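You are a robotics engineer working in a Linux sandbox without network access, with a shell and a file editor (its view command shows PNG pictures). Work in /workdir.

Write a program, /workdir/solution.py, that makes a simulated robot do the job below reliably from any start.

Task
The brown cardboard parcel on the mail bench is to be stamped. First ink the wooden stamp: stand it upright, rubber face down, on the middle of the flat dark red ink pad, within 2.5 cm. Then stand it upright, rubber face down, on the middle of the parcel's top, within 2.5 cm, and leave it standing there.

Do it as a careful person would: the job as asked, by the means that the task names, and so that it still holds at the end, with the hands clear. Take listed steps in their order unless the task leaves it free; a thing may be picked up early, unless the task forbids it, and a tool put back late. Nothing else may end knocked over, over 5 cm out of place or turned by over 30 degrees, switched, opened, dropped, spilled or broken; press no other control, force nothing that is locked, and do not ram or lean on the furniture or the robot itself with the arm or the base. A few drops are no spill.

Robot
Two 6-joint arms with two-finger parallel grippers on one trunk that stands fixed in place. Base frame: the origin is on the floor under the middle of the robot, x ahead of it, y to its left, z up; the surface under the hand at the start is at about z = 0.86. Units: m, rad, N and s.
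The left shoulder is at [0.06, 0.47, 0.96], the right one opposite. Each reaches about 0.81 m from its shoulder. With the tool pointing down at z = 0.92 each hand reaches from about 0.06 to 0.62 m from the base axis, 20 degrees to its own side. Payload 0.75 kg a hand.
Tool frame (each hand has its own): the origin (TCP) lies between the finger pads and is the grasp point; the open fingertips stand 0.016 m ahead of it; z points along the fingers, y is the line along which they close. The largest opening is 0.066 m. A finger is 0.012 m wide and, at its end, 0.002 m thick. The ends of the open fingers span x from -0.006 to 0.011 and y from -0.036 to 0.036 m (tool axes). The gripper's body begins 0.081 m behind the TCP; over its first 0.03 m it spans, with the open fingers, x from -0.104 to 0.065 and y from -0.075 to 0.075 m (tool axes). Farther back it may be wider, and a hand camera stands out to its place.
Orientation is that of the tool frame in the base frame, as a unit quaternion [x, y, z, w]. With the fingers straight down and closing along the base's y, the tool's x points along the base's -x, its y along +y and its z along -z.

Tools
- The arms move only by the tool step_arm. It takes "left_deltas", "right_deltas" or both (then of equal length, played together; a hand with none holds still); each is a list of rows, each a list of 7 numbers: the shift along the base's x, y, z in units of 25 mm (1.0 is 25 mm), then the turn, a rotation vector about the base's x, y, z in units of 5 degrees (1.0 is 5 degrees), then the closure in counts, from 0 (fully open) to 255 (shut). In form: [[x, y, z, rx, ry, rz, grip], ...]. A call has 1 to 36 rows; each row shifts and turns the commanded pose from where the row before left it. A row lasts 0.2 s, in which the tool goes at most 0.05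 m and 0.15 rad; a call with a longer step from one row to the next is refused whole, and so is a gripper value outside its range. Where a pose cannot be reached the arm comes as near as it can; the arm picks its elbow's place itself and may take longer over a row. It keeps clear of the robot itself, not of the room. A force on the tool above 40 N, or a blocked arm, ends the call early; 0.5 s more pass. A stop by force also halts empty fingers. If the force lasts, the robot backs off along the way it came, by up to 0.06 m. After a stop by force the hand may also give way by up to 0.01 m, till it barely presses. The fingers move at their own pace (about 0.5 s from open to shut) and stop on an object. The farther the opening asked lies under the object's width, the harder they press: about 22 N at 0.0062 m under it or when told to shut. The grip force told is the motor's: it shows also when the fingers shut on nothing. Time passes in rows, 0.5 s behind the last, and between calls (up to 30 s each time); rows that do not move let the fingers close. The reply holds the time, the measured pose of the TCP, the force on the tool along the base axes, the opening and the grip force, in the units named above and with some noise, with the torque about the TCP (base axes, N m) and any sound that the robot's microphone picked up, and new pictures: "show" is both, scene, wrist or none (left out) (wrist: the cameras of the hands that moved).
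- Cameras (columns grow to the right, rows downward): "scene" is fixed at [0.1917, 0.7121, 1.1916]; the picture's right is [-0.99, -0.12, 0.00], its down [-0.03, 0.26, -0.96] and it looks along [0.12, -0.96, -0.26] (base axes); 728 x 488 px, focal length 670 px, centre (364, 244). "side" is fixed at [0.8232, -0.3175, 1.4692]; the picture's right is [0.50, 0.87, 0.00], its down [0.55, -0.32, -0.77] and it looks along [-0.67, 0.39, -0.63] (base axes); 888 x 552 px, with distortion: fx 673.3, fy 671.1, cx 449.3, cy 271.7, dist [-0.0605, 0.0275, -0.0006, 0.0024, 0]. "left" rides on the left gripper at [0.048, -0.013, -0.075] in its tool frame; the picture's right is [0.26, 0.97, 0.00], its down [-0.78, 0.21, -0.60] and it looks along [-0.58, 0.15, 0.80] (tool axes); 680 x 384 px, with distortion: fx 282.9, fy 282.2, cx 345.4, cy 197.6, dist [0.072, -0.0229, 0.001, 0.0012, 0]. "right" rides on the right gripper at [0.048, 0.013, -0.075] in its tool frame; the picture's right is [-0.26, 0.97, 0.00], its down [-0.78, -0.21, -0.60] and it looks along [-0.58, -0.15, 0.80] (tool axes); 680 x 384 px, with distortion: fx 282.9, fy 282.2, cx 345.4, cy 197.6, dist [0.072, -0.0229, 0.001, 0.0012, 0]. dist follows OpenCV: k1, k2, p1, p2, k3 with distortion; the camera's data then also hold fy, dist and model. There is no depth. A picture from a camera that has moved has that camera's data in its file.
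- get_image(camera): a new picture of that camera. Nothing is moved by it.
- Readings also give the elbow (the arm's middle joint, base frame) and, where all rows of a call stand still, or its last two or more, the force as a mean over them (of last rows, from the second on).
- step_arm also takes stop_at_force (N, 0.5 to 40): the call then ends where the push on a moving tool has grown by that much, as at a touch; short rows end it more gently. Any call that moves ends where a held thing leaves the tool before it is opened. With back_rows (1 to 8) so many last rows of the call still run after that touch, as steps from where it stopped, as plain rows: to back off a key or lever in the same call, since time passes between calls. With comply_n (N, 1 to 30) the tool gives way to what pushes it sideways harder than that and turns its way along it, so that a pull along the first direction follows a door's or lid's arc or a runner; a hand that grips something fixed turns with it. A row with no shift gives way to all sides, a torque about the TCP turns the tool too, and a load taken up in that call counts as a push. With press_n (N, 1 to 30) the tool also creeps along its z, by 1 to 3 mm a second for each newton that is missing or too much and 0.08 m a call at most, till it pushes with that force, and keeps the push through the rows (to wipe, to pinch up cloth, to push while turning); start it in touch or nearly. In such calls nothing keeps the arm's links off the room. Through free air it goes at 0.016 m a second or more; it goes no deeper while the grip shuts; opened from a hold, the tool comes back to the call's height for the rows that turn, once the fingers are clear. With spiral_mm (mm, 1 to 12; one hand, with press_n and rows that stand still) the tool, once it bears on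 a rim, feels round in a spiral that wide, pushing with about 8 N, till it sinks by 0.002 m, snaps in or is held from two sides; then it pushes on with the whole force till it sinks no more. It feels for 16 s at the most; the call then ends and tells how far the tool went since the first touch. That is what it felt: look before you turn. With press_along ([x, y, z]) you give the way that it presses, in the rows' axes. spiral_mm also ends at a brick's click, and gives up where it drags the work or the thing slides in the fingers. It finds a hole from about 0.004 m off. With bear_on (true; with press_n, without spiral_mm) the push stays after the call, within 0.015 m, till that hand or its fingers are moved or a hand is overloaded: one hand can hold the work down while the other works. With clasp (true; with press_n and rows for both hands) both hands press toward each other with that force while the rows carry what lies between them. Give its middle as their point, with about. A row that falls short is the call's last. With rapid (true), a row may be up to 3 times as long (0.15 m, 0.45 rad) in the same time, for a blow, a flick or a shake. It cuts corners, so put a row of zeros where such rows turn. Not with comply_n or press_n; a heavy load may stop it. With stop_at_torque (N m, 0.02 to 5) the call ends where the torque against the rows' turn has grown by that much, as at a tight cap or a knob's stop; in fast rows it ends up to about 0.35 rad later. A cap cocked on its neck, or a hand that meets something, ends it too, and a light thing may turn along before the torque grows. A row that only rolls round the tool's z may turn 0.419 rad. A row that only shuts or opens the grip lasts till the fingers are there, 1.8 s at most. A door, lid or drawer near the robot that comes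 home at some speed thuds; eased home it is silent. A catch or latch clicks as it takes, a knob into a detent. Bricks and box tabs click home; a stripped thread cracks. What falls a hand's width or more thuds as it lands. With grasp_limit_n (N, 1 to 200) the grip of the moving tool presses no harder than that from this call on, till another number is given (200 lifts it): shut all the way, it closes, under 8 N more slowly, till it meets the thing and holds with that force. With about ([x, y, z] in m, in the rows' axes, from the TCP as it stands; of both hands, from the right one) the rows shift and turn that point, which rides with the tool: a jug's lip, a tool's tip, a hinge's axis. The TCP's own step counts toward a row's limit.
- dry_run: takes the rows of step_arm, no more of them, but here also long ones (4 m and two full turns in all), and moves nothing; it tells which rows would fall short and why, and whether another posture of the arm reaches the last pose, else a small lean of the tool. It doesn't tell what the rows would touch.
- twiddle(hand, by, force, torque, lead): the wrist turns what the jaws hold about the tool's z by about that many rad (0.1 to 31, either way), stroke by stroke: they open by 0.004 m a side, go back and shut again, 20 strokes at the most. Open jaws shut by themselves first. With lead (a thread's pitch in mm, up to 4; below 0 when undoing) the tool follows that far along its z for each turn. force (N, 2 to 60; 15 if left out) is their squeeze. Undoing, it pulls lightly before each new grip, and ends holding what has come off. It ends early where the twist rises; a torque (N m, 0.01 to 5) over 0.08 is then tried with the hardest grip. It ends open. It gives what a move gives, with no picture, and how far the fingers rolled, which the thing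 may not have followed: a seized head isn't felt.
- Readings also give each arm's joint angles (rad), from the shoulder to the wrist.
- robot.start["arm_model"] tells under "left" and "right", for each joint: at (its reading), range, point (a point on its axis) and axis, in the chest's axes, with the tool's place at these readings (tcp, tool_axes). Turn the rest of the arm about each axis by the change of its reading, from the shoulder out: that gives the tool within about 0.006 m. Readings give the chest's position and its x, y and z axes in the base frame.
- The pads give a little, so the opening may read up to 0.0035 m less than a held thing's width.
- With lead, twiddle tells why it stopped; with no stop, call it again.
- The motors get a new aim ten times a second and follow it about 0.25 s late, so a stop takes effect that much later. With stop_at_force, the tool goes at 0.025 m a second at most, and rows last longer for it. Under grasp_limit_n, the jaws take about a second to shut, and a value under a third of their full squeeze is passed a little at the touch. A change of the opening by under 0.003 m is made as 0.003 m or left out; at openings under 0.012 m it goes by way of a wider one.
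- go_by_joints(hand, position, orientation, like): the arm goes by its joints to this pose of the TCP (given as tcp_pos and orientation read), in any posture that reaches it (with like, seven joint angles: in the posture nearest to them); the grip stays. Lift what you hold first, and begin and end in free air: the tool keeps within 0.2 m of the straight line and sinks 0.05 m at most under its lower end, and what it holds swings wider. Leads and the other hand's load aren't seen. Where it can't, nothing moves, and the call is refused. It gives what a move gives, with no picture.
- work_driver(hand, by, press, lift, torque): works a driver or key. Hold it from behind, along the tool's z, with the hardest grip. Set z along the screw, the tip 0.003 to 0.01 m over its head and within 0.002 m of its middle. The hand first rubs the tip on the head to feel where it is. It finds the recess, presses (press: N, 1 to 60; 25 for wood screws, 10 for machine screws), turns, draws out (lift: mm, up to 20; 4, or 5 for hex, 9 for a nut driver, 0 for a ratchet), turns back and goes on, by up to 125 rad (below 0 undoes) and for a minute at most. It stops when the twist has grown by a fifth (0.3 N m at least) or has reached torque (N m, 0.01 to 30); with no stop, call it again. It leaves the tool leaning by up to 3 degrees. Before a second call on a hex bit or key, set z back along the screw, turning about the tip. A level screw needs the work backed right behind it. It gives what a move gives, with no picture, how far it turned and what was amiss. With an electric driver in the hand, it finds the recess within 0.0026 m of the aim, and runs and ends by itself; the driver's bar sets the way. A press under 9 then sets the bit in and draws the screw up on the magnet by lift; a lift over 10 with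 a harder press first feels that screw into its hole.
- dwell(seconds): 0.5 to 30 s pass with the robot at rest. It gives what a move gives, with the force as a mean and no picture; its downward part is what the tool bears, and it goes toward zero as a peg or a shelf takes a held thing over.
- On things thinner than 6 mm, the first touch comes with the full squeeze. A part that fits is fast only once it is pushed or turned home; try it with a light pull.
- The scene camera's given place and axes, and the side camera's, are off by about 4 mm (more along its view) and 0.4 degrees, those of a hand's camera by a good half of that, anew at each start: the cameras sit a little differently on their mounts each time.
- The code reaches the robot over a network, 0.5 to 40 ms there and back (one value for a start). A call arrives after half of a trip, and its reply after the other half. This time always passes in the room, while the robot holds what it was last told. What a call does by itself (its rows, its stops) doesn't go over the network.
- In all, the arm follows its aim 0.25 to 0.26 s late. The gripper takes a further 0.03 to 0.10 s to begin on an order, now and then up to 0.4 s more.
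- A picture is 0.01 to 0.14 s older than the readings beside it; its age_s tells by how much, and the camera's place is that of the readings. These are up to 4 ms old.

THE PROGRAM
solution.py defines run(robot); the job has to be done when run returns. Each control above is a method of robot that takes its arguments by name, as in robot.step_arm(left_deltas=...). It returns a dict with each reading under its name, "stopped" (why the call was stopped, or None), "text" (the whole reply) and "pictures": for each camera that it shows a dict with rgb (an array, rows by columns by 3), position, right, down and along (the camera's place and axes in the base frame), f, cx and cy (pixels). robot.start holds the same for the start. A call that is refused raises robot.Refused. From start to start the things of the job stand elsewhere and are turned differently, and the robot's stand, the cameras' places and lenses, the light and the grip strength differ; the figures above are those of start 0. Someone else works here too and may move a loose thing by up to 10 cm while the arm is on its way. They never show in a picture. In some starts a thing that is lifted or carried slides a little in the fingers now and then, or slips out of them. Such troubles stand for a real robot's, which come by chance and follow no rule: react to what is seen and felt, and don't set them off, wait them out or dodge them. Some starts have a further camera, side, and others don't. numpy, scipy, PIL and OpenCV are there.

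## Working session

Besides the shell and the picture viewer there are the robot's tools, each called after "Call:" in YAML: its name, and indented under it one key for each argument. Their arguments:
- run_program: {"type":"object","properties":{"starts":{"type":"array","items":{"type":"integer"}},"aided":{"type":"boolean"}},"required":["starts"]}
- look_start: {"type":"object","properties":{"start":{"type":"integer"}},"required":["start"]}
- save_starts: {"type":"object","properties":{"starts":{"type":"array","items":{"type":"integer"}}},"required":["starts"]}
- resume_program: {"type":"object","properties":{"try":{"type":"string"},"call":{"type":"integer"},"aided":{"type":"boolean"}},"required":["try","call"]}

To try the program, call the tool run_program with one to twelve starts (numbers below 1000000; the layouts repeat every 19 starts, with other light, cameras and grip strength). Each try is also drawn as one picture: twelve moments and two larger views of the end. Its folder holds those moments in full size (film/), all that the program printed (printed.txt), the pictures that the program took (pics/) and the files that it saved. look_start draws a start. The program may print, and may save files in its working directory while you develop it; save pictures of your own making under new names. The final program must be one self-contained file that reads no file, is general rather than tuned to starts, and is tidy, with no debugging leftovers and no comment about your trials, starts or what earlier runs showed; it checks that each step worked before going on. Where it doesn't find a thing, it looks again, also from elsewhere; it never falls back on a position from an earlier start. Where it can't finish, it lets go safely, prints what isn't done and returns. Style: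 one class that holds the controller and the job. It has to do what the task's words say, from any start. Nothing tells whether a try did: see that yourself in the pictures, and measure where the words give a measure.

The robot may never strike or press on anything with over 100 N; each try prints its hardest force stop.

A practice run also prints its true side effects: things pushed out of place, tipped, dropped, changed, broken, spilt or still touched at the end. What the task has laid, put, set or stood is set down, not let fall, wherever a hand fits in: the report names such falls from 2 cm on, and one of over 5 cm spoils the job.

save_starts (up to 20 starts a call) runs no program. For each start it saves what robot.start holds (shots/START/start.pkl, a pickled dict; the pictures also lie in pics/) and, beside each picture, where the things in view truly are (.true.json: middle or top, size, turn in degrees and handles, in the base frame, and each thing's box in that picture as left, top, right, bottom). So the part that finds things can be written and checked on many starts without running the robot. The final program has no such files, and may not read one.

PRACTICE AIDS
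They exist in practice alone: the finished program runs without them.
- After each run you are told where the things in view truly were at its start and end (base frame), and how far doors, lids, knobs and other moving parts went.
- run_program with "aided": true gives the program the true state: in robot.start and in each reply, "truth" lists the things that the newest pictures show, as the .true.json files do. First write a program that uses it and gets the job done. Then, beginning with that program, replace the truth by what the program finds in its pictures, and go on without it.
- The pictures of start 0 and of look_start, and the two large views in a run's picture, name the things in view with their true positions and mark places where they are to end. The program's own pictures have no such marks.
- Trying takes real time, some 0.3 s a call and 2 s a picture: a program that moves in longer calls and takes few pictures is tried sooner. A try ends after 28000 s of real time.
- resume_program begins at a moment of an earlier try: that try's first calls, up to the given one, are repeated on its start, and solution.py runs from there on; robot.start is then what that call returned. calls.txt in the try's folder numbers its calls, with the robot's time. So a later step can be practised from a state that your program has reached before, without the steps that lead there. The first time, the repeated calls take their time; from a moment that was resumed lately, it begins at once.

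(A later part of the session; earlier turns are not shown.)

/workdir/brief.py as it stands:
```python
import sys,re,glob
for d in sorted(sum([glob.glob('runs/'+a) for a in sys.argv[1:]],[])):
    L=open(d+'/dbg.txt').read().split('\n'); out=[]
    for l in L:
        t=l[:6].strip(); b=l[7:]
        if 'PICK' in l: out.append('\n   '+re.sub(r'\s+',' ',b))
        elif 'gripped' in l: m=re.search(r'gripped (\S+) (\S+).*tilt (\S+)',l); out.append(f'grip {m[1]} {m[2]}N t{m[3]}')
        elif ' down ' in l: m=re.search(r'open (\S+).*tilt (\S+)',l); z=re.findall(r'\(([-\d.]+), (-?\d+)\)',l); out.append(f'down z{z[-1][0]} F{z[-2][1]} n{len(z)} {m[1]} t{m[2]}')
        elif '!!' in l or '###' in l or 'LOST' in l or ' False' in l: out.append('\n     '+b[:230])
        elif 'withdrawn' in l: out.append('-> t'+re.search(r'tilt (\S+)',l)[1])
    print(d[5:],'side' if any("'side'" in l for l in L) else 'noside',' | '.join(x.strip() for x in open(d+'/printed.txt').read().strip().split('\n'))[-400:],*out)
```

Call:
run_program:
  starts: [31,18,1,2,7,9,16,17]
  aided: true

```text
start 31: the program ran to its end; ended at 169 s after 121 calls; force stops 3, the hardest at 40 N; side effects: none; picture: runs/010_start31/film.png
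truly, at the start (base frame, m): paid stamp middle [0.452, 0.016, 0.896], turned -90.0 degrees; ink pad middle [0.409, 0.236, 0.866], turned -9.0 degrees; parcel middle [0.39, -0.226, 0.895], turned -1.0 degrees; colored pencil middle [0.52, -0.3, 0.864], turned -90.0 degrees; plastic card middle [0.515, 0.26, 0.861], turned -90.0 degrees; dog tracker middle [0.58, 0.16, 0.87], turned -10.0 degrees; colored pencil middle [0.56, -0.3, 0.864], turned -90.0 degrees; letter middle [0.63, -0.13, 0.861], turned -88.0 degrees; stationery drawer middle [0.386, 0.195, 0.735], slid to 0.0 (shut 0.0, open 0.336); phone middle [0.63, 0.07, 0.865], turned -82.0 degrees; nickel coin middle [0.509, 0.37, 0.861], turned 123.0 degrees; plastic card middle [0.59, 0.26, 0.861], turned -91.0 degrees
truly, at the end (base frame, m): paid stamp middle [0.389, -0.218, 0.966], turned -101.0 degrees; ink pad middle [0.408, 0.236, 0.866], turned -9.0 degrees; parcel middle [0.39, -0.226, 0.895], turned -1.0 degrees; pencil sharpener crank middle [0.57, -0.41, 0.952], turned to 0.0 degrees (shut 0.0, open 360.0); nickel coin middle [0.509, 0.37, 0.861], turned 123.0 degrees; colored pencil middle [0.52, -0.3, 0.864], turned -90.0 degrees; dime coin middle [0.51, 0.426, 0.861], turned 68.0 degrees; quarter coin middle [0.512, 0.459, 0.861], turned -90.0 degrees; plastic card middle [0.515, 0.26, 0.861], turned -90.0 degrees; quarter coin middle [0.516, 0.506, 0.861], turned 67.0 degrees; colored pencil middle [0.56, -0.3, 0.864], turned -90.0 degrees; penny coin middle [0.577, 0.426, 0.861], turned 119.0 degrees; quarter coin middle [0.574, 0.464, 0.861], turned 1.0 degrees; gadget drawer middle [0.386, -0.215, 0.735], slid to 0.0 (shut 0.0, open 0.336); plastic card middle [0.59, 0.26, 0.861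], turned -91.0 degrees; penny coin middle [0.577, 0.508, 0.861], turned 45.0 degrees
truly, parts that move: stationery drawer slides from 0 (shut) to 336 (open) mm: 0 at the start, 0 to 0 on the way, 0 at the end; pencil sharpener crank turns from 0 (shut) to 360 (open) degrees: 0 at the start, 0 to 0 on the way, 0 at the end; weather radio crank turns from 0 (shut) to 360 (open) degrees: 0 at the start, 0 to 0 on the way, 0 at the end; weather radio switch slides from 0 (shut) to 32 (open) mm: 0 at the start, 0 to 0 on the way, 0 at the end; coin counter clear button slides from 0 (shut) to 2 (open) mm: -0 at the start, -0 to -0 on the way, -0 at the end; gadget drawer slides from 0 (shut) to 336 (open) mm: 0 at the start, 0 to 0 on the way, 0 at the end
pad true offset [-1, 5] t 67.4
Setback: the left arm stopped early (stopped in row 3 (left hand): the force on the tool passed its limit at 40 N (the readings are from after the stop); the commanded pose is now the measured one)
Setback: the left arm stopped early (stopped in row 3 (left hand): the force on the tool passed its limit at 40 N (the readings are from after the stop); the commanded pose is now the measured one)
Setback: the left arm stopped early (stopped in row 3 (left hand): the force on the tool passed its limit at 40 N (the readings are from after the stop); the commanded pose is now the measured one)
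parcel true offset [-1, 8] t 156.4
Done.

start 18: the program ran to its end; ended at 142 s after 96 calls; force stops 0; side effects: none; picture: runs/010_start18/film.png
truly, at the start (base frame, m): paid stamp middle [0.366, -0.011, 0.896], turned -90.0 degrees; ink pad middle [0.417, 0.267, 0.866], turned -47.0 degrees; parcel middle [0.399, -0.189, 0.895], turned -123.0 degrees; plastic card middle [0.515, 0.31, 0.861], turned -90.0 degrees; dog tracker middle [0.58, 0.21, 0.87], turned -10.0 degrees; colored pencil middle [0.52, -0.25, 0.864], turned -90.0 degrees; plastic card middle [0.59, 0.31, 0.861], turned -91.0 degrees; colored pencil middle [0.56, -0.25, 0.864], turned -90.0 degrees; phone middle [0.63, 0.12, 0.865], turned -82.0 degrees; nickel coin middle [0.509, 0.42, 0.861], turned 123.0 degrees; letter middle [0.63, -0.08, 0.861], turned -88.0 degrees; pencil sharpener crank middle [0.57, -0.36, 0.952], turned to 0.0 degrees (shut 0.0, open 360.0); dime coin middle [0.51, 0.476, 0.861], turned 68.0 degrees
truly, at the end (base frame, m): paid stamp middle [0.398, -0.19, 0.966], turned -96.0 degrees; ink pad middle [0.417, 0.266, 0.866], turned -47.0 degrees; parcel middle [0.399, -0.189, 0.895], turned -123.0 degrees; pencil sharpener crank middle [0.57, -0.36, 0.952], turned to 0.0 degrees (shut 0.0, open 360.0); nickel coin middle [0.509, 0.42, 0.861], turned 123.0 degrees; plastic card middle [0.515, 0.31, 0.861], turned -90.0 degrees; dime coin middle [0.51, 0.476, 0.861], turned 68.0 degrees; quarter coin middle [0.512, 0.509, 0.861], turned -90.0 degrees; colored pencil middle [0.52, -0.25, 0.864], turned -90.0 degrees; quarter coin middle [0.516, 0.556, 0.861], turned 67.0 degrees; colored pencil middle [0.56, -0.25, 0.864], turned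 -90.0 degrees; penny coin middle [0.577, 0.476, 0.861], turned 119.0 degrees; plastic card middle [0.59, 0.31, 0.861], turned -91.0 degrees; quarter coin middle [0.574, 0.514, 0.861], turned 1.0 degrees; dog tracker middle [0.58, 0.21, 0.87], turned -10.0 degrees
truly, parts that move: pencil sharpener crank turns from 0 (shut) to 360 (open) degrees: 0 at the start, 0 to 0 on the way, 0 at the end; weather radio crank turns from 0 (shut) to 360 (open) degrees: 0 at the start, 0 to 0 on the way, 0 at the end; coin counter clear button slides from 0 (shut) to 2 (open) mm: -0 at the start, -0 to -0 on the way, -0 at the end; stationery drawer slides from 0 (shut) to 336 (open) mm: 0 at the start, 0 to 0 on the way, 0 at the end; gadget drawer slides from 0 (shut) to 336 (open) mm: 0 at the start, 0 to 0 on the way, 0 at the end; weather radio switch slides from 0 (shut) to 32 (open) mm: 0 at the start, 0 to 0 on the way, 0 at the end
pad true offset [2, 1] t 61.7
parcel true offset [-1, -1] t 126.4
Done.

start 1: the program ran to its end; ended at 154 s after 110 calls; force stops 0; side effects: none; picture: runs/010_start1/film.png
truly, at the start (base frame, m): paid stamp middle [0.442, 0.151, 0.896], turned -90.0 degrees; ink pad middle [0.352, 0.132, 0.866], turned 3.0 degrees; parcel middle [0.388, -0.147, 0.895], turned -150.0 degrees; plastic card middle [0.515, 0.26, 0.861], turned -90.0 degrees; colored pencil middle [0.52, -0.3, 0.864], turned -90.0 degrees; nickel coin middle [0.509, 0.37, 0.861], turned 123.0 degrees; dog tracker middle [0.58, 0.16, 0.87], turned -10.0 degrees; plastic card middle [0.59, 0.26, 0.861], turned -91.0 degrees; colored pencil middle [0.56, -0.3, 0.864], turned -90.0 degrees; letter middle [0.63, -0.13, 0.861], turned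 -88.0 degrees; dime coin middle [0.51, 0.426, 0.861], turned 68.0 degrees; quarter coin middle [0.512, 0.459, 0.861], turned -90.0 degrees; phone middle [0.63, 0.07, 0.865], turned -82.0 degrees
truly, at the end (base frame, m): paid stamp middle [0.387, -0.147, 0.966], turned -118.0 degrees; ink pad middle [0.352, 0.132, 0.866], turned 3.0 degrees; parcel middle [0.388, -0.147, 0.895], turned -150.0 degrees; pencil sharpener crank middle [0.57, -0.41, 0.952], turned to 0.0 degrees (shut 0.0, open 360.0); nickel coin middle [0.509, 0.37, 0.861], turned 123.0 degrees; dime coin middle [0.51, 0.426, 0.861], turned 68.0 degrees; quarter coin middle [0.512, 0.459, 0.861], turned -90.0 degrees; colored pencil middle [0.52, -0.3, 0.864], turned -90.0 degrees; plastic card middle [0.515, 0.26, 0.861], turned -90.0 degrees; quarter coin middle [0.516, 0.506, 0.861], turned 67.0 degrees; colored pencil middle [0.56, -0.3, 0.864], turned -90.0 degrees; penny coin middle [0.577, 0.426, 0.861], turned 119.0 degrees; quarter coin middle [0.574, 0.464, 0.861], turned 1.0 degrees; penny coin middle [0.577, 0.508, 0.861], turned 45.0 degrees; plastic card middle [0.59, 0.26, 0.861], turned -91.0 degrees; gadget drawer middle [0.386, -0.215, 0.735], slid to 0.0 (shut 0.0, open 0.336)
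truly, parts that move: pencil sharpener crank turns from 0 (shut) to 360 (open) degrees: 0 at the start, 0 to 0 on the way, 0 at the end; stationery drawer slides from 0 (shut) to 336 (open) mm: 0 at the start, 0 to 0 on the way, 0 at the end; weather radio crank turns from 0 (shut) to 360 (open) degrees: 0 at the start, 0 to 0 on the way, 0 at the end; gadget drawer slides from 0 (shut) to 336 (open) mm: 0 at the start, 0 to 0 on the way, 0 at the end
pad true offset [0, 0] t 60.5
parcel true offset [-1, 0] t 137.2
Done.

start 2: the program ran to its end; ended at 154 s after 102 calls; force stops 0; side effects: none; picture: runs/010_start2/film.png
truly, at the start (base frame, m): paid stamp middle [0.505, -0.01, 0.896], turned -90.0 degrees; ink pad middle [0.408, 0.143, 0.866], turned 133.0 degrees; parcel middle [0.383, -0.112, 0.895], turned 176.0 degrees; plastic card middle [0.515, 0.26, 0.861], turned -90.0 degrees; dog tracker middle [0.58, 0.16, 0.87], turned -10.0 degrees; colored pencil middle [0.52, -0.3, 0.864], turned -90.0 degrees; gadget drawer middle [0.386, -0.215, 0.735], slid to 0.0 (shut 0.0, open 0.336); nickel coin middle [0.509, 0.37, 0.861], turned 123.0 degrees; plastic card middle [0.59, 0.26, 0.861], turned -91.0 degrees; colored pencil middle [0.56, -0.3, 0.864], turned -90.0 degrees; phone middle [0.63, 0.07, 0.865], turned -82.0 degrees; letter middle [0.63, -0.13, 0.861], turned -88.0 degrees; pencil sharpener crank middle [0.57, -0.41, 0.952], turned to 0.0 degrees (shut 0.0, open 360.0)
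truly, at the end (base frame, m): paid stamp middle [0.385, -0.11, 0.966], turned -105.0 degrees; ink pad middle [0.408, 0.142, 0.866], turned 133.0 degrees; parcel middle [0.383, -0.112, 0.895], turned 176.0 degrees; pencil sharpener crank middle [0.57, -0.41, 0.952], turned to 0.0 degrees (shut 0.0, open 360.0); plastic card middle [0.515, 0.26, 0.861], turned -90.0 degrees; colored pencil middle [0.52, -0.3, 0.864], turned -90.0 degrees; colored pencil middle [0.56, -0.3, 0.864], turned -90.0 degrees; plastic card middle [0.59, 0.26, 0.861], turned -91.0 degrees; gadget drawer middle [0.386, -0.215, 0.735], slid to 0.0 (shut 0.0, open 0.336); stationery drawer middle [0.386, 0.195, 0.735], slid to 0.0 (shut 0.0, open 0.336)
truly, parts that move: gadget drawer slides from 0 (shut) to 336 (open) mm: 0 at the start, 0 to 0 on the way, 0 at the end; pencil sharpener crank turns from 0 (shut) to 360 (open) degrees: 0 at the start, 0 to 0 on the way, 0 at the end; stationery drawer slides from 0 (shut) to 336 (open) mm: 0 at the start, 0 to 0 on the way, 0 at the end; weather radio crank turns from 0 (shut) to 360 (open) degrees: 0 at the start, 0 to 0 on the way, 0 at the end; weather radio switch slides from 0 (shut) to 32 (open) mm: 0 at the start, 0 to 0 on the way, 0 at the end; coin counter clear button slides from 0 (shut) to 2 (open) mm: -0 at the start, -0 to -0 on the way, -0 at the end
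pad true offset [4, 2] t 78.0
parcel true offset [2, 2] t 140.4
Done.

start 7: the program ran to its end; ended at 141 s after 98 calls; force stops 0; side effects: none; picture: runs/010_start7/film.png
truly, at the start (base frame, m): paid stamp middle [0.412, 0.045, 0.896], turned -90.0 degrees; ink pad middle [0.295, 0.208, 0.866], turned -7.0 degrees; parcel middle [0.395, -0.22, 0.895], turned -113.0 degrees; plastic card middle [0.515, 0.26, 0.861], turned -90.0 degrees; dog tracker middle [0.58, 0.16, 0.87], turned -10.0 degrees; colored pencil middle [0.52, -0.3, 0.864], turned -90.0 degrees; colored pencil middle [0.56, -0.3, 0.864], turned -90.0 degrees; plastic card middle [0.59, 0.26, 0.861], turned -91.0 degrees; letter middle [0.63, -0.13, 0.861], turned -88.0 degrees; phone middle [0.63, 0.07, 0.865], turned -82.0 degrees; nickel coin middle [0.509, 0.37, 0.861], turned 123.0 degrees
truly, at the end (base frame, m): paid stamp middle [0.396, -0.221, 0.966], turned -120.0 degrees; ink pad middle [0.295, 0.208, 0.866], turned -7.0 degrees; parcel middle [0.395, -0.22, 0.895], turned -113.0 degrees; pencil sharpener crank middle [0.57, -0.41, 0.952], turned to 0.0 degrees (shut 0.0, open 360.0); nickel coin middle [0.509, 0.37, 0.861], turned 123.0 degrees; dime coin middle [0.51, 0.426, 0.861], turned 68.0 degrees; quarter coin middle [0.512, 0.459, 0.861], turned -90.0 degrees; colored pencil middle [0.52, -0.3, 0.864], turned -90.0 degrees; plastic card middle [0.515, 0.26, 0.861], turned -90.0 degrees; quarter coin middle [0.516, 0.506, 0.861], turned 67.0 degrees; colored pencil middle [0.56, -0.3, 0.864], turned -90.0 degrees; penny coin middle [0.577, 0.426, 0.861], turned 119.0 degrees; quarter coin middle [0.574, 0.464, 0.861], turned 1.0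 degrees; penny coin middle [0.577, 0.508, 0.861], turned 45.0 degrees; plastic card middle [0.59, 0.26, 0.861], turned -91.0 degrees; gadget drawer middle [0.386, -0.215, 0.735], slid to 0.0 (shut 0.0, open 0.336)
truly, parts that move: pencil sharpener crank turns from 0 (shut) to 360 (open) degrees: 0 at the start, 0 to 0 on the way, 0 at the end; weather radio crank turns from 0 (shut) to 360 (open) degrees: 0 at the start, 0 to 0 on the way, 0 at the end; stationery drawer slides from 0 (shut) to 336 (open) mm: 0 at the start, 0 to 0 on the way, 0 at the end; gadget drawer slides from 0 (shut) to 336 (open) mm: 0 at the start, 0 to 0 on the way, 0 at the end
pad true offset [2, 6] t 65.3
parcel true offset [1, -1] t 127.5
Done.

start 9: the program ran to its end; ended at 150 s after 106 calls; force stops 0; side effects: none; picture: runs/010_start9/film.png
truly, at the start (base frame, m): paid stamp middle [0.495, 0.007, 0.896], turned -90.0 degrees; ink pad middle [0.301, 0.187, 0.866], turned -158.0 degrees; parcel middle [0.398, -0.136, 0.895], turned -172.0 degrees; plastic card middle [0.515, 0.26, 0.861], turned -90.0 degrees; dog tracker middle [0.58, 0.16, 0.87], turned -10.0 degrees; stationery drawer middle [0.386, 0.195, 0.735], slid to 0.0 (shut 0.0, open 0.336); nickel coin middle [0.509, 0.37, 0.861], turned 123.0 degrees; plastic card middle [0.59, 0.26, 0.861], turned -91.0 degrees; phone middle [0.63, 0.07, 0.865], turned -82.0 degrees; dime coin middle [0.51, 0.426, 0.861], turned 68.0 degrees; colored pencil middle [0.52, -0.3, 0.864], turned -90.0 degrees; quarter coin middle [0.512, 0.459, 0.861], turned -90.0 degrees; letter middle [0.63, -0.13, 0.861], turned -88.0 degrees; colored pencil middle [0.56, -0.3, 0.864], turned -90.0 degrees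; penny coin middle [0.577, 0.426, 0.861], turned 119.0 degrees
truly, at the end (base frame, m): paid stamp middle [0.395, -0.134, 0.966], turned -119.0 degrees; ink pad middle [0.301, 0.187, 0.866], turned -158.0 degrees; parcel middle [0.398, -0.136, 0.895], turned -172.0 degrees; nickel coin middle [0.509, 0.37, 0.861], turned 123.0 degrees; pencil sharpener crank middle [0.57, -0.41, 0.952], turned to 0.0 degrees (shut 0.0, open 360.0); dime coin middle [0.51, 0.426, 0.861], turned 68.0 degrees; quarter coin middle [0.512, 0.459, 0.861], turned -90.0 degrees; colored pencil middle [0.52, -0.3, 0.864], turned -90.0 degrees; plastic card middle [0.515, 0.26, 0.861], turned -90.0 degrees; quarter coin middle [0.516, 0.506, 0.861], turned 67.0 degrees; colored pencil middle [0.56, -0.3, 0.864], turned -90.0 degrees; penny coin middle [0.577, 0.426, 0.861], turned 119.0 degrees; quarter coin middle [0.574, 0.464, 0.861], turned 1.0 degrees; penny coin middle [0.577, 0.508, 0.861], turned 45.0 degrees; plastic card middle [0.59, 0.26, 0.861], turned -91.0 degrees; gadget drawer middle [0.386, -0.215, 0.735], slid to 0.0 (shut 0.0, open 0.336)
truly, parts that move: stationery drawer slides from 0 (shut) to 336 (open) mm: 0 at the start, 0 to 0 on the way, 0 at the end; pencil sharpener crank turns from 0 (shut) to 360 (open) degrees: 0 at the start, 0 to 0 on the way, 0 at the end; weather radio crank turns from 0 (shut) to 360 (open) degrees: 0 at the start, 0 to 0 on the way, 0 at the end; weather radio switch slides from 0 (shut) to 32 (open) mm: 0 at the start, 0 to 0 on the way, 0 at the end; gadget drawer slides from 0 (shut) to 336 (open) mm: 0 at the start, 0 to 0 on the way, 0 at the end
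pad true offset [1, -2] t 64.5
parcel true offset [-3, 2] t 134.3
Done.

start 16: the program ran to its end; ended at 136 s after 94 calls; force stops 0; side effects: none; picture: runs/010_start16/film.png
truly, at the start (base frame, m): paid stamp middle [0.306, 0.015, 0.896], turned -90.0 degrees; ink pad middle [0.413, 0.293, 0.866], turned 171.0 degrees; parcel middle [0.412, -0.135, 0.895], turned 13.0 degrees; plastic card middle [0.515, 0.26, 0.861], turned -90.0 degrees; dog tracker middle [0.58, 0.16, 0.87], turned -10.0 degrees; nickel coin middle [0.509, 0.37, 0.861], turned 123.0 degrees; stationery drawer middle [0.386, 0.195, 0.735], slid to 0.0 (shut 0.0, open 0.336); plastic card middle [0.59, 0.26, 0.861], turned -91.0 degrees; dime coin middle [0.51, 0.426, 0.861], turned 68.0 degrees; gadget drawer middle [0.386, -0.215, 0.735], slid to 0.0 (shut 0.0, open 0.336); colored pencil middle [0.52, -0.3, 0.864], turned -90.0 degrees; quarter coin middle [0.512, 0.459, 0.861], turned -90.0 degrees; phone middle [0.63, 0.07, 0.865], turned -82.0 degrees; letter middle [0.63, -0.13, 0.861], turned -88.0 degrees; penny coin middle [0.577, 0.426, 0.861], turned 119.0 degrees; colored pencil middle [0.56, -0.3, 0.864], turned -90.0 degrees
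truly, at the end (base frame, m): paid stamp middle [0.42, -0.134, 0.966], turned -88.0 degrees; ink pad middle [0.413, 0.293, 0.866], turned 171.0 degrees; parcel middle [0.412, -0.135, 0.895], turned 13.0 degrees; nickel coin middle [0.509, 0.37, 0.861], turned 123.0 degrees; pencil sharpener crank middle [0.57, -0.41, 0.952], turned to 0.0 degrees (shut 0.0, open 360.0); dime coin middle [0.51, 0.426, 0.861], turned 68.0 degrees; quarter coin middle [0.512, 0.459, 0.861], turned -90.0 degrees; colored pencil middle [0.52, -0.3, 0.864], turned -90.0 degrees; plastic card middle [0.515, 0.26, 0.861], turned -90.0 degrees; quarter coin middle [0.515, 0.507, 0.861], turned 67.0 degrees; colored pencil middle [0.56, -0.3, 0.864], turned -90.0 degrees; penny coin middle [0.577, 0.426, 0.861], turned 119.0 degrees; quarter coin middle [0.574, 0.464, 0.861], turned 1.0 degrees; penny coin middle [0.577, 0.508, 0.861], turned 45.0 degrees; plastic card middle [0.59, 0.26, 0.861], turned -91.0 degrees; gadget drawer middle [0.386, -0.215, 0.735], slid to 0.0 (shut 0.0, open 0.336)
truly, parts that move: stationery drawer slides from 0 (shut) to 336 (open) mm: 0 at the start, 0 to 0 on the way, 0 at the end; gadget drawer slides from 0 (shut) to 336 (open) mm: 0 at the start, 0 to 0 on the way, 0 at the end; pencil sharpener crank turns from 0 (shut) to 360 (open) degrees: 0 at the start, 0 to 0 on the way, 0 at the end; coin counter clear button slides from 0 (shut) to 2 (open) mm: -0 at the start, -0 to -0 on the way, -0 at the end; weather radio crank turns from 0 (shut) to 360 (open) degrees: 0 at the start, 0 to 0 on the way, 0 at the end; weather radio switch slides from 0 (shut) to 32 (open) mm: 0 at the start, 0 to 0 on the way, 0 at the end
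pad true offset [0, -2] t 57.4
parcel true offset [8, 1] t 122.6
Done.

start 17: the program ran to its end; ended at 144 s after 101 calls; force stops 0; side effects: none; picture: runs/010_start17/film.png
truly, at the start (base frame, m): paid stamp middle [0.345, 0.057, 0.896], turned -90.0 degrees; ink pad middle [0.391, 0.227, 0.866], turned 10.0 degrees; parcel middle [0.383, -0.153, 0.895], turned 178.0 degrees; plastic card middle [0.515, 0.31, 0.861], turned -90.0 degrees; colored pencil middle [0.52, -0.25, 0.864], turned -90.0 degrees; dog tracker middle [0.58, 0.21, 0.87], turned -10.0 degrees; colored pencil middle [0.56, -0.25, 0.864], turned -90.0 degrees; plastic card middle [0.59, 0.31, 0.861], turned -91.0 degrees; nickel coin middle [0.509, 0.42, 0.861], turned 123.0 degrees; phone middle [0.63, 0.12, 0.865], turned -82.0 degrees; letter middle [0.63, -0.08, 0.861], turned -88.0 degrees; pencil sharpener crank middle [0.57, -0.36, 0.952], turned to 0.0 degrees (shut 0.0, open 360.0); dime coin middle [0.51, 0.476, 0.861], turned 68.0 degrees
truly, at the end (base frame, m): paid stamp middle [0.383, -0.153, 0.966], turned -97.0 degrees; ink pad middle [0.391, 0.227, 0.866], turned 10.0 degrees; parcel middle [0.383, -0.153, 0.895], turned 178.0 degrees; pencil sharpener crank middle [0.57, -0.36, 0.952], turned to 0.0 degrees (shut 0.0, open 360.0); nickel coin middle [0.509, 0.42, 0.861], turned 123.0 degrees; plastic card middle [0.515, 0.31, 0.861], turned -90.0 degrees; dime coin middle [0.51, 0.476, 0.861], turned 68.0 degrees; colored pencil middle [0.52, -0.25, 0.864], turned -90.0 degrees; quarter coin middle [0.512, 0.509, 0.861], turned -90.0 degrees; quarter coin middle [0.516, 0.556, 0.861], turned 67.0 degrees; colored pencil middle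 [0.56, -0.25, 0.864], turned -90.0 degrees; plastic card middle [0.59, 0.31, 0.861], turned -91.0 degrees; penny coin middle [0.577, 0.476, 0.861], turned 119.0 degrees; quarter coin middle [0.574, 0.514, 0.861], turned 1.0 degrees; dog tracker middle [0.58, 0.21, 0.87], turned -10.0 degrees
truly, parts that move: pencil sharpener crank turns from 0 (shut) to 360 (open) degrees: 0 at the start, 0 to 0 on the way, 0 at the end; weather radio crank turns from 0 (shut) to 360 (open) degrees: 0 at the start, 0 to 0 on the way, 0 at the end; stationery drawer slides from 0 (shut) to 336 (open) mm: 0 at the start, 0 to 0 on the way, 0 at the end; gadget drawer slides from 0 (shut) to 336 (open) mm: 0 at the start, 0 to 0 on the way, 0 at the end
pad true offset [-1, 1] t 57.9
parcel true offset [0, 0] t 127.6
Done.
```

```bash
cd /workdir; python brief.py '010_*' | cut -c1-250; grep -n -B4 -A3 '!!' runs/010_start31/dbg.txt | cut -c1-200 | head -40
```

```text
010_start1 side pad true offset [0, 0] t 60.5 | parcel true offset [-1, 0] t 137.2 | Done. 
   #2 PICK left [0. 0. 8.] grip 0.0244 31.8N t1 down z-1.9 F17 n11 0.0243 t0 -> t0 
   #48 PICK right [ 0. 0. 38.] grip 0.0242 31.7N t1 down z-0.8 F13 n10 0.0241 t0 -> t0
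010_start16 noside pad true offset [0, -2] t 57.4 | parcel true offset [8, 1] t 122.6 | Done. 
   #2 PICK left [0. 0. 8.] grip 0.0248 20.0N t1 down z-0.6 F15 n11 0.0248 t0 -> t0 
     #43   locate parcel False 
   #44 PICK left [ 0. 0. 54.] grip 0.0251 20.1N t0 down z5.0 F10 n7 0.0248 t0 -> t0
010_start17 side pad true offset [-1, 1] t 57.9 | parcel true offset [0, 0] t 127.6 | Done. 
   #2 PICK left [0. 0. 8.] grip 0.0251 26.8N t0 down z-1.1 F17 n8 0.0251 t0 -> t0 
   #45 PICK left [ 0. 0. 50.] grip 0.0255 27.0N t0 down z1.4 F7 n9 0.0253 t1 -> t0
010_start18 side pad true offset [2, 1] t 61.7 | parcel true offset [-1, -1] t 126.4 | Done. 
   #2 PICK left [0. 0. 8.] grip 0.0245 24.9N t2 down z-1.8 F15 n8 0.0245 t1 -> t0 
   #47 PICK left [ 0. 0. 66.] grip 0.0256 24.8N t1 down z5.9 F6 n5 0.0256 t1 -> t0
010_start2 noside pad true offset [4, 2] t 78.0 | parcel true offset [2, 2] t 140.4 | Done. 
     #2   locate stamp False 
   #7 PICK left [ 0. 0. 34.] grip 0.0255 30.0N t1 down z-2.3 F10 n8 0.0253 t1 -> t0 
   #52 PICK left [ 0. 0. 40.] grip 0.0256 29.9N t1 down z0.8 F7 n9 0.0256 t0 -> t0
010_start31 noside ed in row 3 (left hand): the force on the tool passed its limit at 40 N (the readings are from after the stop); the commanded pose is now the measured one) | Setback: the left arm stopped early (stopped in row 3 (left hand): the fo
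   #2 PICK left [ 0. 0. 14.] grip 0.024 24.3N t0 down z-2.6 F14 n8 0.0239 t0 -> t0 
   #54 PICK left [ 0. 0. 70.] grip 0.0245 23.6N t0 down z15.2 F0 n14 0.0238 t3 
     #105 !! ['stopped in row 3 (left hand): the force on the tool passed its limit at 40 N (the readings are from after the stop); the commanded pose is now the measured one'] 
     #106 !! ['stopped in row 3 (left hand): the force on the tool passed its limit at 40 N (the readings are from after the stop); the commanded pose is now the measured one'] 
     #107 !! ['stopped in row 3 (left hand): the force on the tool passed its limit at 40 N (the readings are from after the stop); the commanded pose is now the measured one'] -> t0
010_start7 noside pad true offset [2, 6] t 65.3 | parcel true offset [1, -1] t 127.5 | Done. 
   #2 PICK left [0. 0. 8.] grip 0.0245 28.3N t1 down z2.3 F19 n9 0.0245 t0 -> t0 
   #52 PICK right [ 0. 0. 56.] grip 0.0255 28.0N t0 down z-1.1 F8 n8 0.0253 t0 -> t0
010_start9 side pad true offset [1, -2] t 64.5 | parcel true offset [-3, 2] t 134.3 | Done. 
   #2 PICK left [ 0. 0. 28.] grip 0.0264 27.1N t2 down z0.3 F14 n9 0.0262 t1 -> t0 
   #50 PICK right [ 0. 0. 46.] grip 0.0248 27.2N t0 down z3.1 F11 n7 0.0247 t10 -> t0
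42- 117.8 #89   locate parcel True [388, -211, 930] err [-2, 15, 0] ev 0.39 [('scene', 0.42), ('right', 0.42)]  
43- 117.8 #89   offset parcel [-1, 3, 21] true [-2, 6, 20] guess [-2, 2, 21] [('scene', 0.36), ('right', 0.39)] stamp [388, -220, 1008] tilt 2 yaw -103.0
44- 126.0 #96   bring [376, -236, 939] err [-2, 5, -3] lag [4, -2, -50] open 0.0238 true-read [12, 14, 3] 997] tilt 3 yaw -106.0
45- 132.4 #103   down [(19.4, 6), (7.5, 3), (6.0, 1), (5.3, 2), (2.5, -6), (2.4, -5), (9.1, -5), (9.6, -5), (11.0, 0), (11.5, -3), (12.8, -2), (13.9, -2), (15.3, 0), (15.2, -1)] open 0.0238 stamp [387
46: 135.0 #105 !! ['stopped in row 3 (left hand): the force on the tool passed its limit at 40 N (the readings are from after the stop); the commanded pose is now the measured one']
47- 135.0 #105 RECOVER stamp [389, -218, 988] tilt 0 yaw -106.0
48: 136.1 #106 !! ['stopped in row 3 (left hand): the force on the tool passed its limit at 40 N (the readings are from after the stop); the commanded pose is now the measured one']
49- 136.1 #106 RECOVER stamp [389, -218, 988] tilt 0 yaw -106.0
50: 137.2 #107 !! ['stopped in row 3 (left hand): the force on the tool passed its limit at 40 N (the readings are from after the stop); the commanded pose is now the measured one']
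51- 137.2 #107 RECOVER stamp [389, -218, 988] tilt 0 yaw -103.0
52- 139.9 #108   withdrawn stamp [389, -218, 988] tilt 0 yaw -101.0
53- 156.4 #117 SURVEY stamp [389, -218, 988] tilt 0 yaw -101.0
```

```bash
cd /workdir && cat > tr.py <<'E'
import pickle,sys,numpy as np
from scipy.spatial.transform import Rotation as R
run,h,a,b=sys.argv[1],sys.argv[2],int(sys.argv[3]),int(sys.argv[4])
for tag,r in pickle.load(open(f'runs/{run}/log.pkl','rb')):
    if a<=r['n']<=b and r['call']!='get_image':
        t=[t for t in r['truth'] if t['name']=='paid stamp'][0]
        print(r['n'],tag,np.round(np.array(r[h+'_tcp_pos'])*1000).astype(int),'F',np.round(r[h+'_force']).astype(int),'q',np.round(r[h+'_joint angles'],2)[[0,1,3,4,5,6]],'op',r[h+'_opening'],np.round(np.array(t['centre'])*1000).astype(int),t['tilt'],'STOP' if r['stopped'] else '')
E
python tr.py 010_start31 left 76 108; grep -c . runs/010_start31/calls.txt; sed -n '76,78p' runs/010_start31/calls.txt | cut -c1-200
```

```text
76 carry [ 391 -211 1017] F [-14  27  -6] q [ 1.12  0.9   0.69  0.01  0.36 -0.01] op 0.0238 [ 402 -194  997] 2 
77 carry [ 391 -212 1023] F [-14  28  -6] q [ 1.12  0.9   0.67  0.02  0.38 -0.02] op 0.0238 [ 402 -194 1004] 2 
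78 hover [ 391 -212 1024] F [-13  23  -5] q [ 1.12  0.9   0.67  0.02  0.38 -0.02] op 0.0238 [ 402 -194 1004] 2 
81 hover [ 379 -234 1012] F [-15  34  -4] q [ 1.15  1.03  0.47 -0.    0.45  0.  ] op 0.0238 [ 390 -217  992] 2 
82 hover [ 378 -236 1004] F [-12  26  -3] q [ 1.15  1.04  0.46  0.01  0.45 -0.  ] op 0.0238 [ 389 -219  984] 2 
83 hover [ 377 -236 1004] F [-8 18  0] q [ 1.15  1.04  0.46  0.01  0.45 -0.  ] op 0.0238 [ 389 -219  985] 2 
84 hover [ 377 -236 1005] F [-14  33  -4] q [ 1.15  1.04  0.46  0.01  0.45 -0.  ] op 0.0238 [ 388 -219  985] 2 
85 hover [ 377 -236 1005] F [-13  30  -4] q [ 1.15  1.04  0.46  0.01  0.45 -0.  ] op 0.0238 [ 388 -219  985] 2 
86 hover [ 377 -237 1005] F [-12  28  -3] q [ 1.15  1.04  0.46  0.01  0.45 -0.  ] op 0.0238 [ 388 -219  985] 2 
87 hover [ 376 -237 1006] F [-16  34  -4] q [ 1.15  1.05  0.45  0.    0.45 -0.  ] op 0.0238 [ 388 -220  986] 2 
90 down [ 377 -238 1004] F [ 4 -6  6] q [ 1.15  1.05  0.46  0.01  0.43 -0.  ] op 0.0238 [ 389 -221  985] 2 
91 down [ 378 -239  993] F [-2  6  3] q [ 1.15  1.07  0.45  0.01  0.42 -0.  ] op 0.0238 [ 390 -221  972] 3 
92 down [ 377 -239  991] F [-3  8  1] q [ 1.15  1.07  0.45  0.01  0.43 -0.  ] op 0.0238 [ 389 -221  971] 3 
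93 down [ 377 -239  990] F [  8 -16   2] q [ 1.15  1.07  0.46  0.01  0.43 -0.  ] op 0.0238 [ 389 -221  971] 3 
94 down [ 377 -238  988] F [-2  8 -6] q [ 1.15  1.07  0.45  0.    0.45 -0.  ] op 0.0238 [ 388 -219  968] 3 
95 down [ 376 -236  987] F [  6 -11  -5] q [ 1.15  1.07  0.45  0.    0.47 -0.  ] op 0.0238 [ 387 -218  968] 3 
96 down [ 376 -235  994] F [ 12 -25  -5] q [ 1.15  1.05  0.45  0.    0.48 -0.  ] op 0.0238 [ 386 -217  975] 3 
97 down [ 376 -235  994] F [ 2 -3 -5] q [ 1.15  1.05  0.45  0.    0.48 -0.  ] op 0.0238 [ 386 -217  975] 3 
98 down [ 375 -235  996] F [ 12 -25   0] q [ 1.15  1.05  0.45  0.    0.48 -0.  ] op 0.0238 [ 386 -217  976] 3 
99 down [ 375 -235  996] F [ 0  1 -3] q [ 1.15  1.05  0.45  0.    0.48 -0.  ] op 0.0238 [ 386 -218  977] 3 
100 down [ 376 -236  998] F [-2  3 -2] q [ 1.15  1.05  0.45  0.    0.47 -0.  ] op 0.0238 [ 386 -218  978] 3 
101 down [ 375 -236  999] F [ 0  4 -2] q [ 1.15  1.05  0.45  0.    0.47 -0.  ] op 0.0238 [ 387 -218  979] 3 
102 down [ 376 -237 1000] F [ 0 -1  0] q [ 1.15  1.05  0.45  0.    0.46 -0.  ] op 0.0238 [ 387 -219  981] 3 
103 down [ 376 -237 1000] F [  5 -11  -1] q [ 1.15  1.05  0.45  0.    0.46 -0.  ] op 0.0238 [ 387 -219  981] 3 
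104 down [ 376 -236  999] F [ 11 -23   3] q [ 1.15  1.05  0.46  0.    0.46 -0.  ] op 0.066 [ 389 -218  966] 0 
105 down [ 374 -233  996] F [-14  34  -4] q [ 1.15  1.01  0.53  0.    0.43 -0.  ] op 0.066 [ 389 -218  966] 0 STOP
106 recover [ 371 -227  979] F [-17  35  -4] q [ 1.15  0.98  0.64  0.    0.39 -0.  ] op 0.066 [ 389 -218  966] 0 STOP
107 recover [ 369 -220  970] F [-16  32  -1] q [ 1.15  0.95  0.72  0.01  0.36 -0.01] op 0.066 [ 389 -218  966] 0 STOP
108 recover [ 345 -167 1008] F [ 14 -26   0] q [ 1.15  0.65  1.13  0.01  0.29 -0.02] op 0.066 [ 389 -218  966] 0 
121
76 106.4 s step_arm
77 107.3 s step_arm
78 109.8 s step_arm
```

```bash
cd /workdir && sed -n '/PICK right/,/withdrawn/p' runs/010_start9/dbg.txt | grep -v locate | cut -c9-190 | tail -11; for d in runs/010_*; do grep ' down ' $d/dbg.txt | sed 's/.*down //; s/[()]//g; s/, / /g' | cut -c1-170; done
```

```text
69   knob right tool [ 1.6  0.4 -2.7] moved [1, 1, 0] vs true [6, -5, -5] lag [-3, -2, -12]
70   gripped 0.0248 27.2 stamp [302, 185, 930] tilt 0 yaw -94.0
71   bring [308, 179, 965] err [0, 1, -3] lag [-2, -1, -14] open 0.0252 true-read [-8, 7, -1] 1020] tilt 7 yaw -95.0
73   bring [355, 22, 965] err [0, -1, -3] lag [0, 2, -30] open 0.0248 true-read [-9, 7, -1] 20] tilt 10 yaw -104.0
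75   bring [401, -135, 965] err [-1, -1, 1] lag [1, 3, -17] open 0.0248 true-read [-7, 7, 0] 24] tilt 10 yaw -119.0
79   offset parcel [-6, 9, 36] true [-5, 6, 35] guess [-2, -2, 35] [('scene', 0.63), ('side', 0.4), ('left', 0.54)] stamp [393, -130, 1023] tilt 10 yaw -119.0
84   bring [406, -146, 949] err [0, -1, 1] lag [0, -1, -3] open 0.0248 true-read [-6, 8, 0] 08] tilt 10 yaw -120.0
87   offset parcel [0, 1, 21] true [1, -3, 20] guess [0, -1, 21] [('scene', 0.58), ('side', 0.38), ('left', 0.5)] stamp [399, -139, 1008] tilt 10 yaw -120.0
88   bring [406, -147, 941] err [-1, 1, 0] lag [-1, 0, -3] open 0.0248 true-read [-6, 7, 0] 00] tilt 10 yaw -120.0
94   down [(12.1, 6), (9.9, 7), (6.8, 7), (4.6, 8), (4.1, 10), (3.3, 11), (3.1, 4)] open 0.0247 stamp [399, -139, 991] tilt 10 yaw -119.0
96   withdrawn stamp [395, -134, 988] tilt 0 yaw -119.0
[14.4 5 13.7 5 12.9 6 10.6 6 7.1 8 3.6 6 1.3 6 -1.3 7 -1.7 12 -1.9 17 -1.9 8] open 0.0243 stamp [352 132 930] tilt 0 yaw -100.0
[20.1 -1 20.0 7 10.4 5 9.3 7 5.9 7 3.0 7 1.2 8 0.0 12 -0.7 13 -0.8 4] open 0.0241 stamp [387 -147 987] tilt 0 yaw -118.0
[14.3 2 11.7 0 11.2 4 9.4 4 8.3 4 6.4 5 3.4 6 0.5 6 -0.0 13 -0.7 15 -0.6 7] open 0.0248 stamp [413 291 930] tilt 0 yaw -56.0
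[30.3 5 14.2 5 9.8 5 7.0 7 6.2 7 5.0 10 5.0 1] open 0.0248 stamp [420 -134 987] tilt 0 yaw -88.0
[11.5 6 9.3 6 5.0 7 2.5 5 -0.2 6 -1.0 13 -1.1 17 -1.1 5] open 0.0251 stamp [391 227 930] tilt 0 yaw -71.0
[10.8 4 8.9 2 9.6 4 6.8 4 3.5 4 1.5 6 1.3 6 1.1 7 1.4 -3] open 0.0253 stamp [383 -153 988] tilt 1 yaw -97.0
[11.7 6 9.0 7 6.5 6 2.3 5 0.0 6 -1.3 12 -1.8 15 -1.8 6] open 0.0245 stamp [418 267 930] tilt 1 yaw -63.0
[9.8 5 5.8 3 5.8 4 6.3 6 5.9 -1] open 0.0256 stamp [398 -190 994] tilt 1 yaw -96.0
[11.0 6 8.9 7 5.4 6 3.1 5 -0.2 6 -2.1 7 -2.0 10 -2.3 2] open 0.0253 stamp [411 145 930] tilt 1 yaw -86.0
[17.1 5 7.4 6 12.0 -7 12.4 5 7.6 6 1.9 3 1.0 7 0.6 7 0.8 -3] open 0.0256 stamp [385 -110 988] tilt 0 yaw -105.0
[11.4 6 8.3 7 5.8 6 2.3 6 -1.2 6 -2.1 11 -2.6 14 -2.6 4] open 0.0239 stamp [408 241 930] tilt 0 yaw -72.0
[19.4 6 7.5 3 6.0 1 5.3 2 2.5 -6 2.4 -5 9.1 -5 9.6 -5 11.0 0 11.5 -3 12.8 -2 13.9 -2 15.3 0 15.2 -1] open 0.0238 stamp [387 -219 1003] tilt 3 yaw -106.0
[18.8 5 14.8 6 12.5 7 8.8 6 5.9 7 3.5 8 3.0 14 2.3 19 2.3 4] open 0.0245 stamp [297 214 930] tilt 0 yaw -87.0
[12.1 7 9.5 7 6.5 7 3.5 7 1.0 6 -0.1 8 -0.8 8 -1.1 0] open 0.0253 stamp [396 -221 987] tilt 0 yaw -120.0
[15.9 7 12.2 7 10.1 6 6.1 6 3.0 6 1.7 8 0.9 10 0.3 14 0.3 3] open 0.0262 stamp [302 185 930] tilt 1 yaw -94.0
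[12.1 6 9.9 7 6.8 7 4.6 8 4.1 10 3.3 11 3.1 4] open 0.0247 stamp [399 -139 991] tilt 10 yaw -119.0
```

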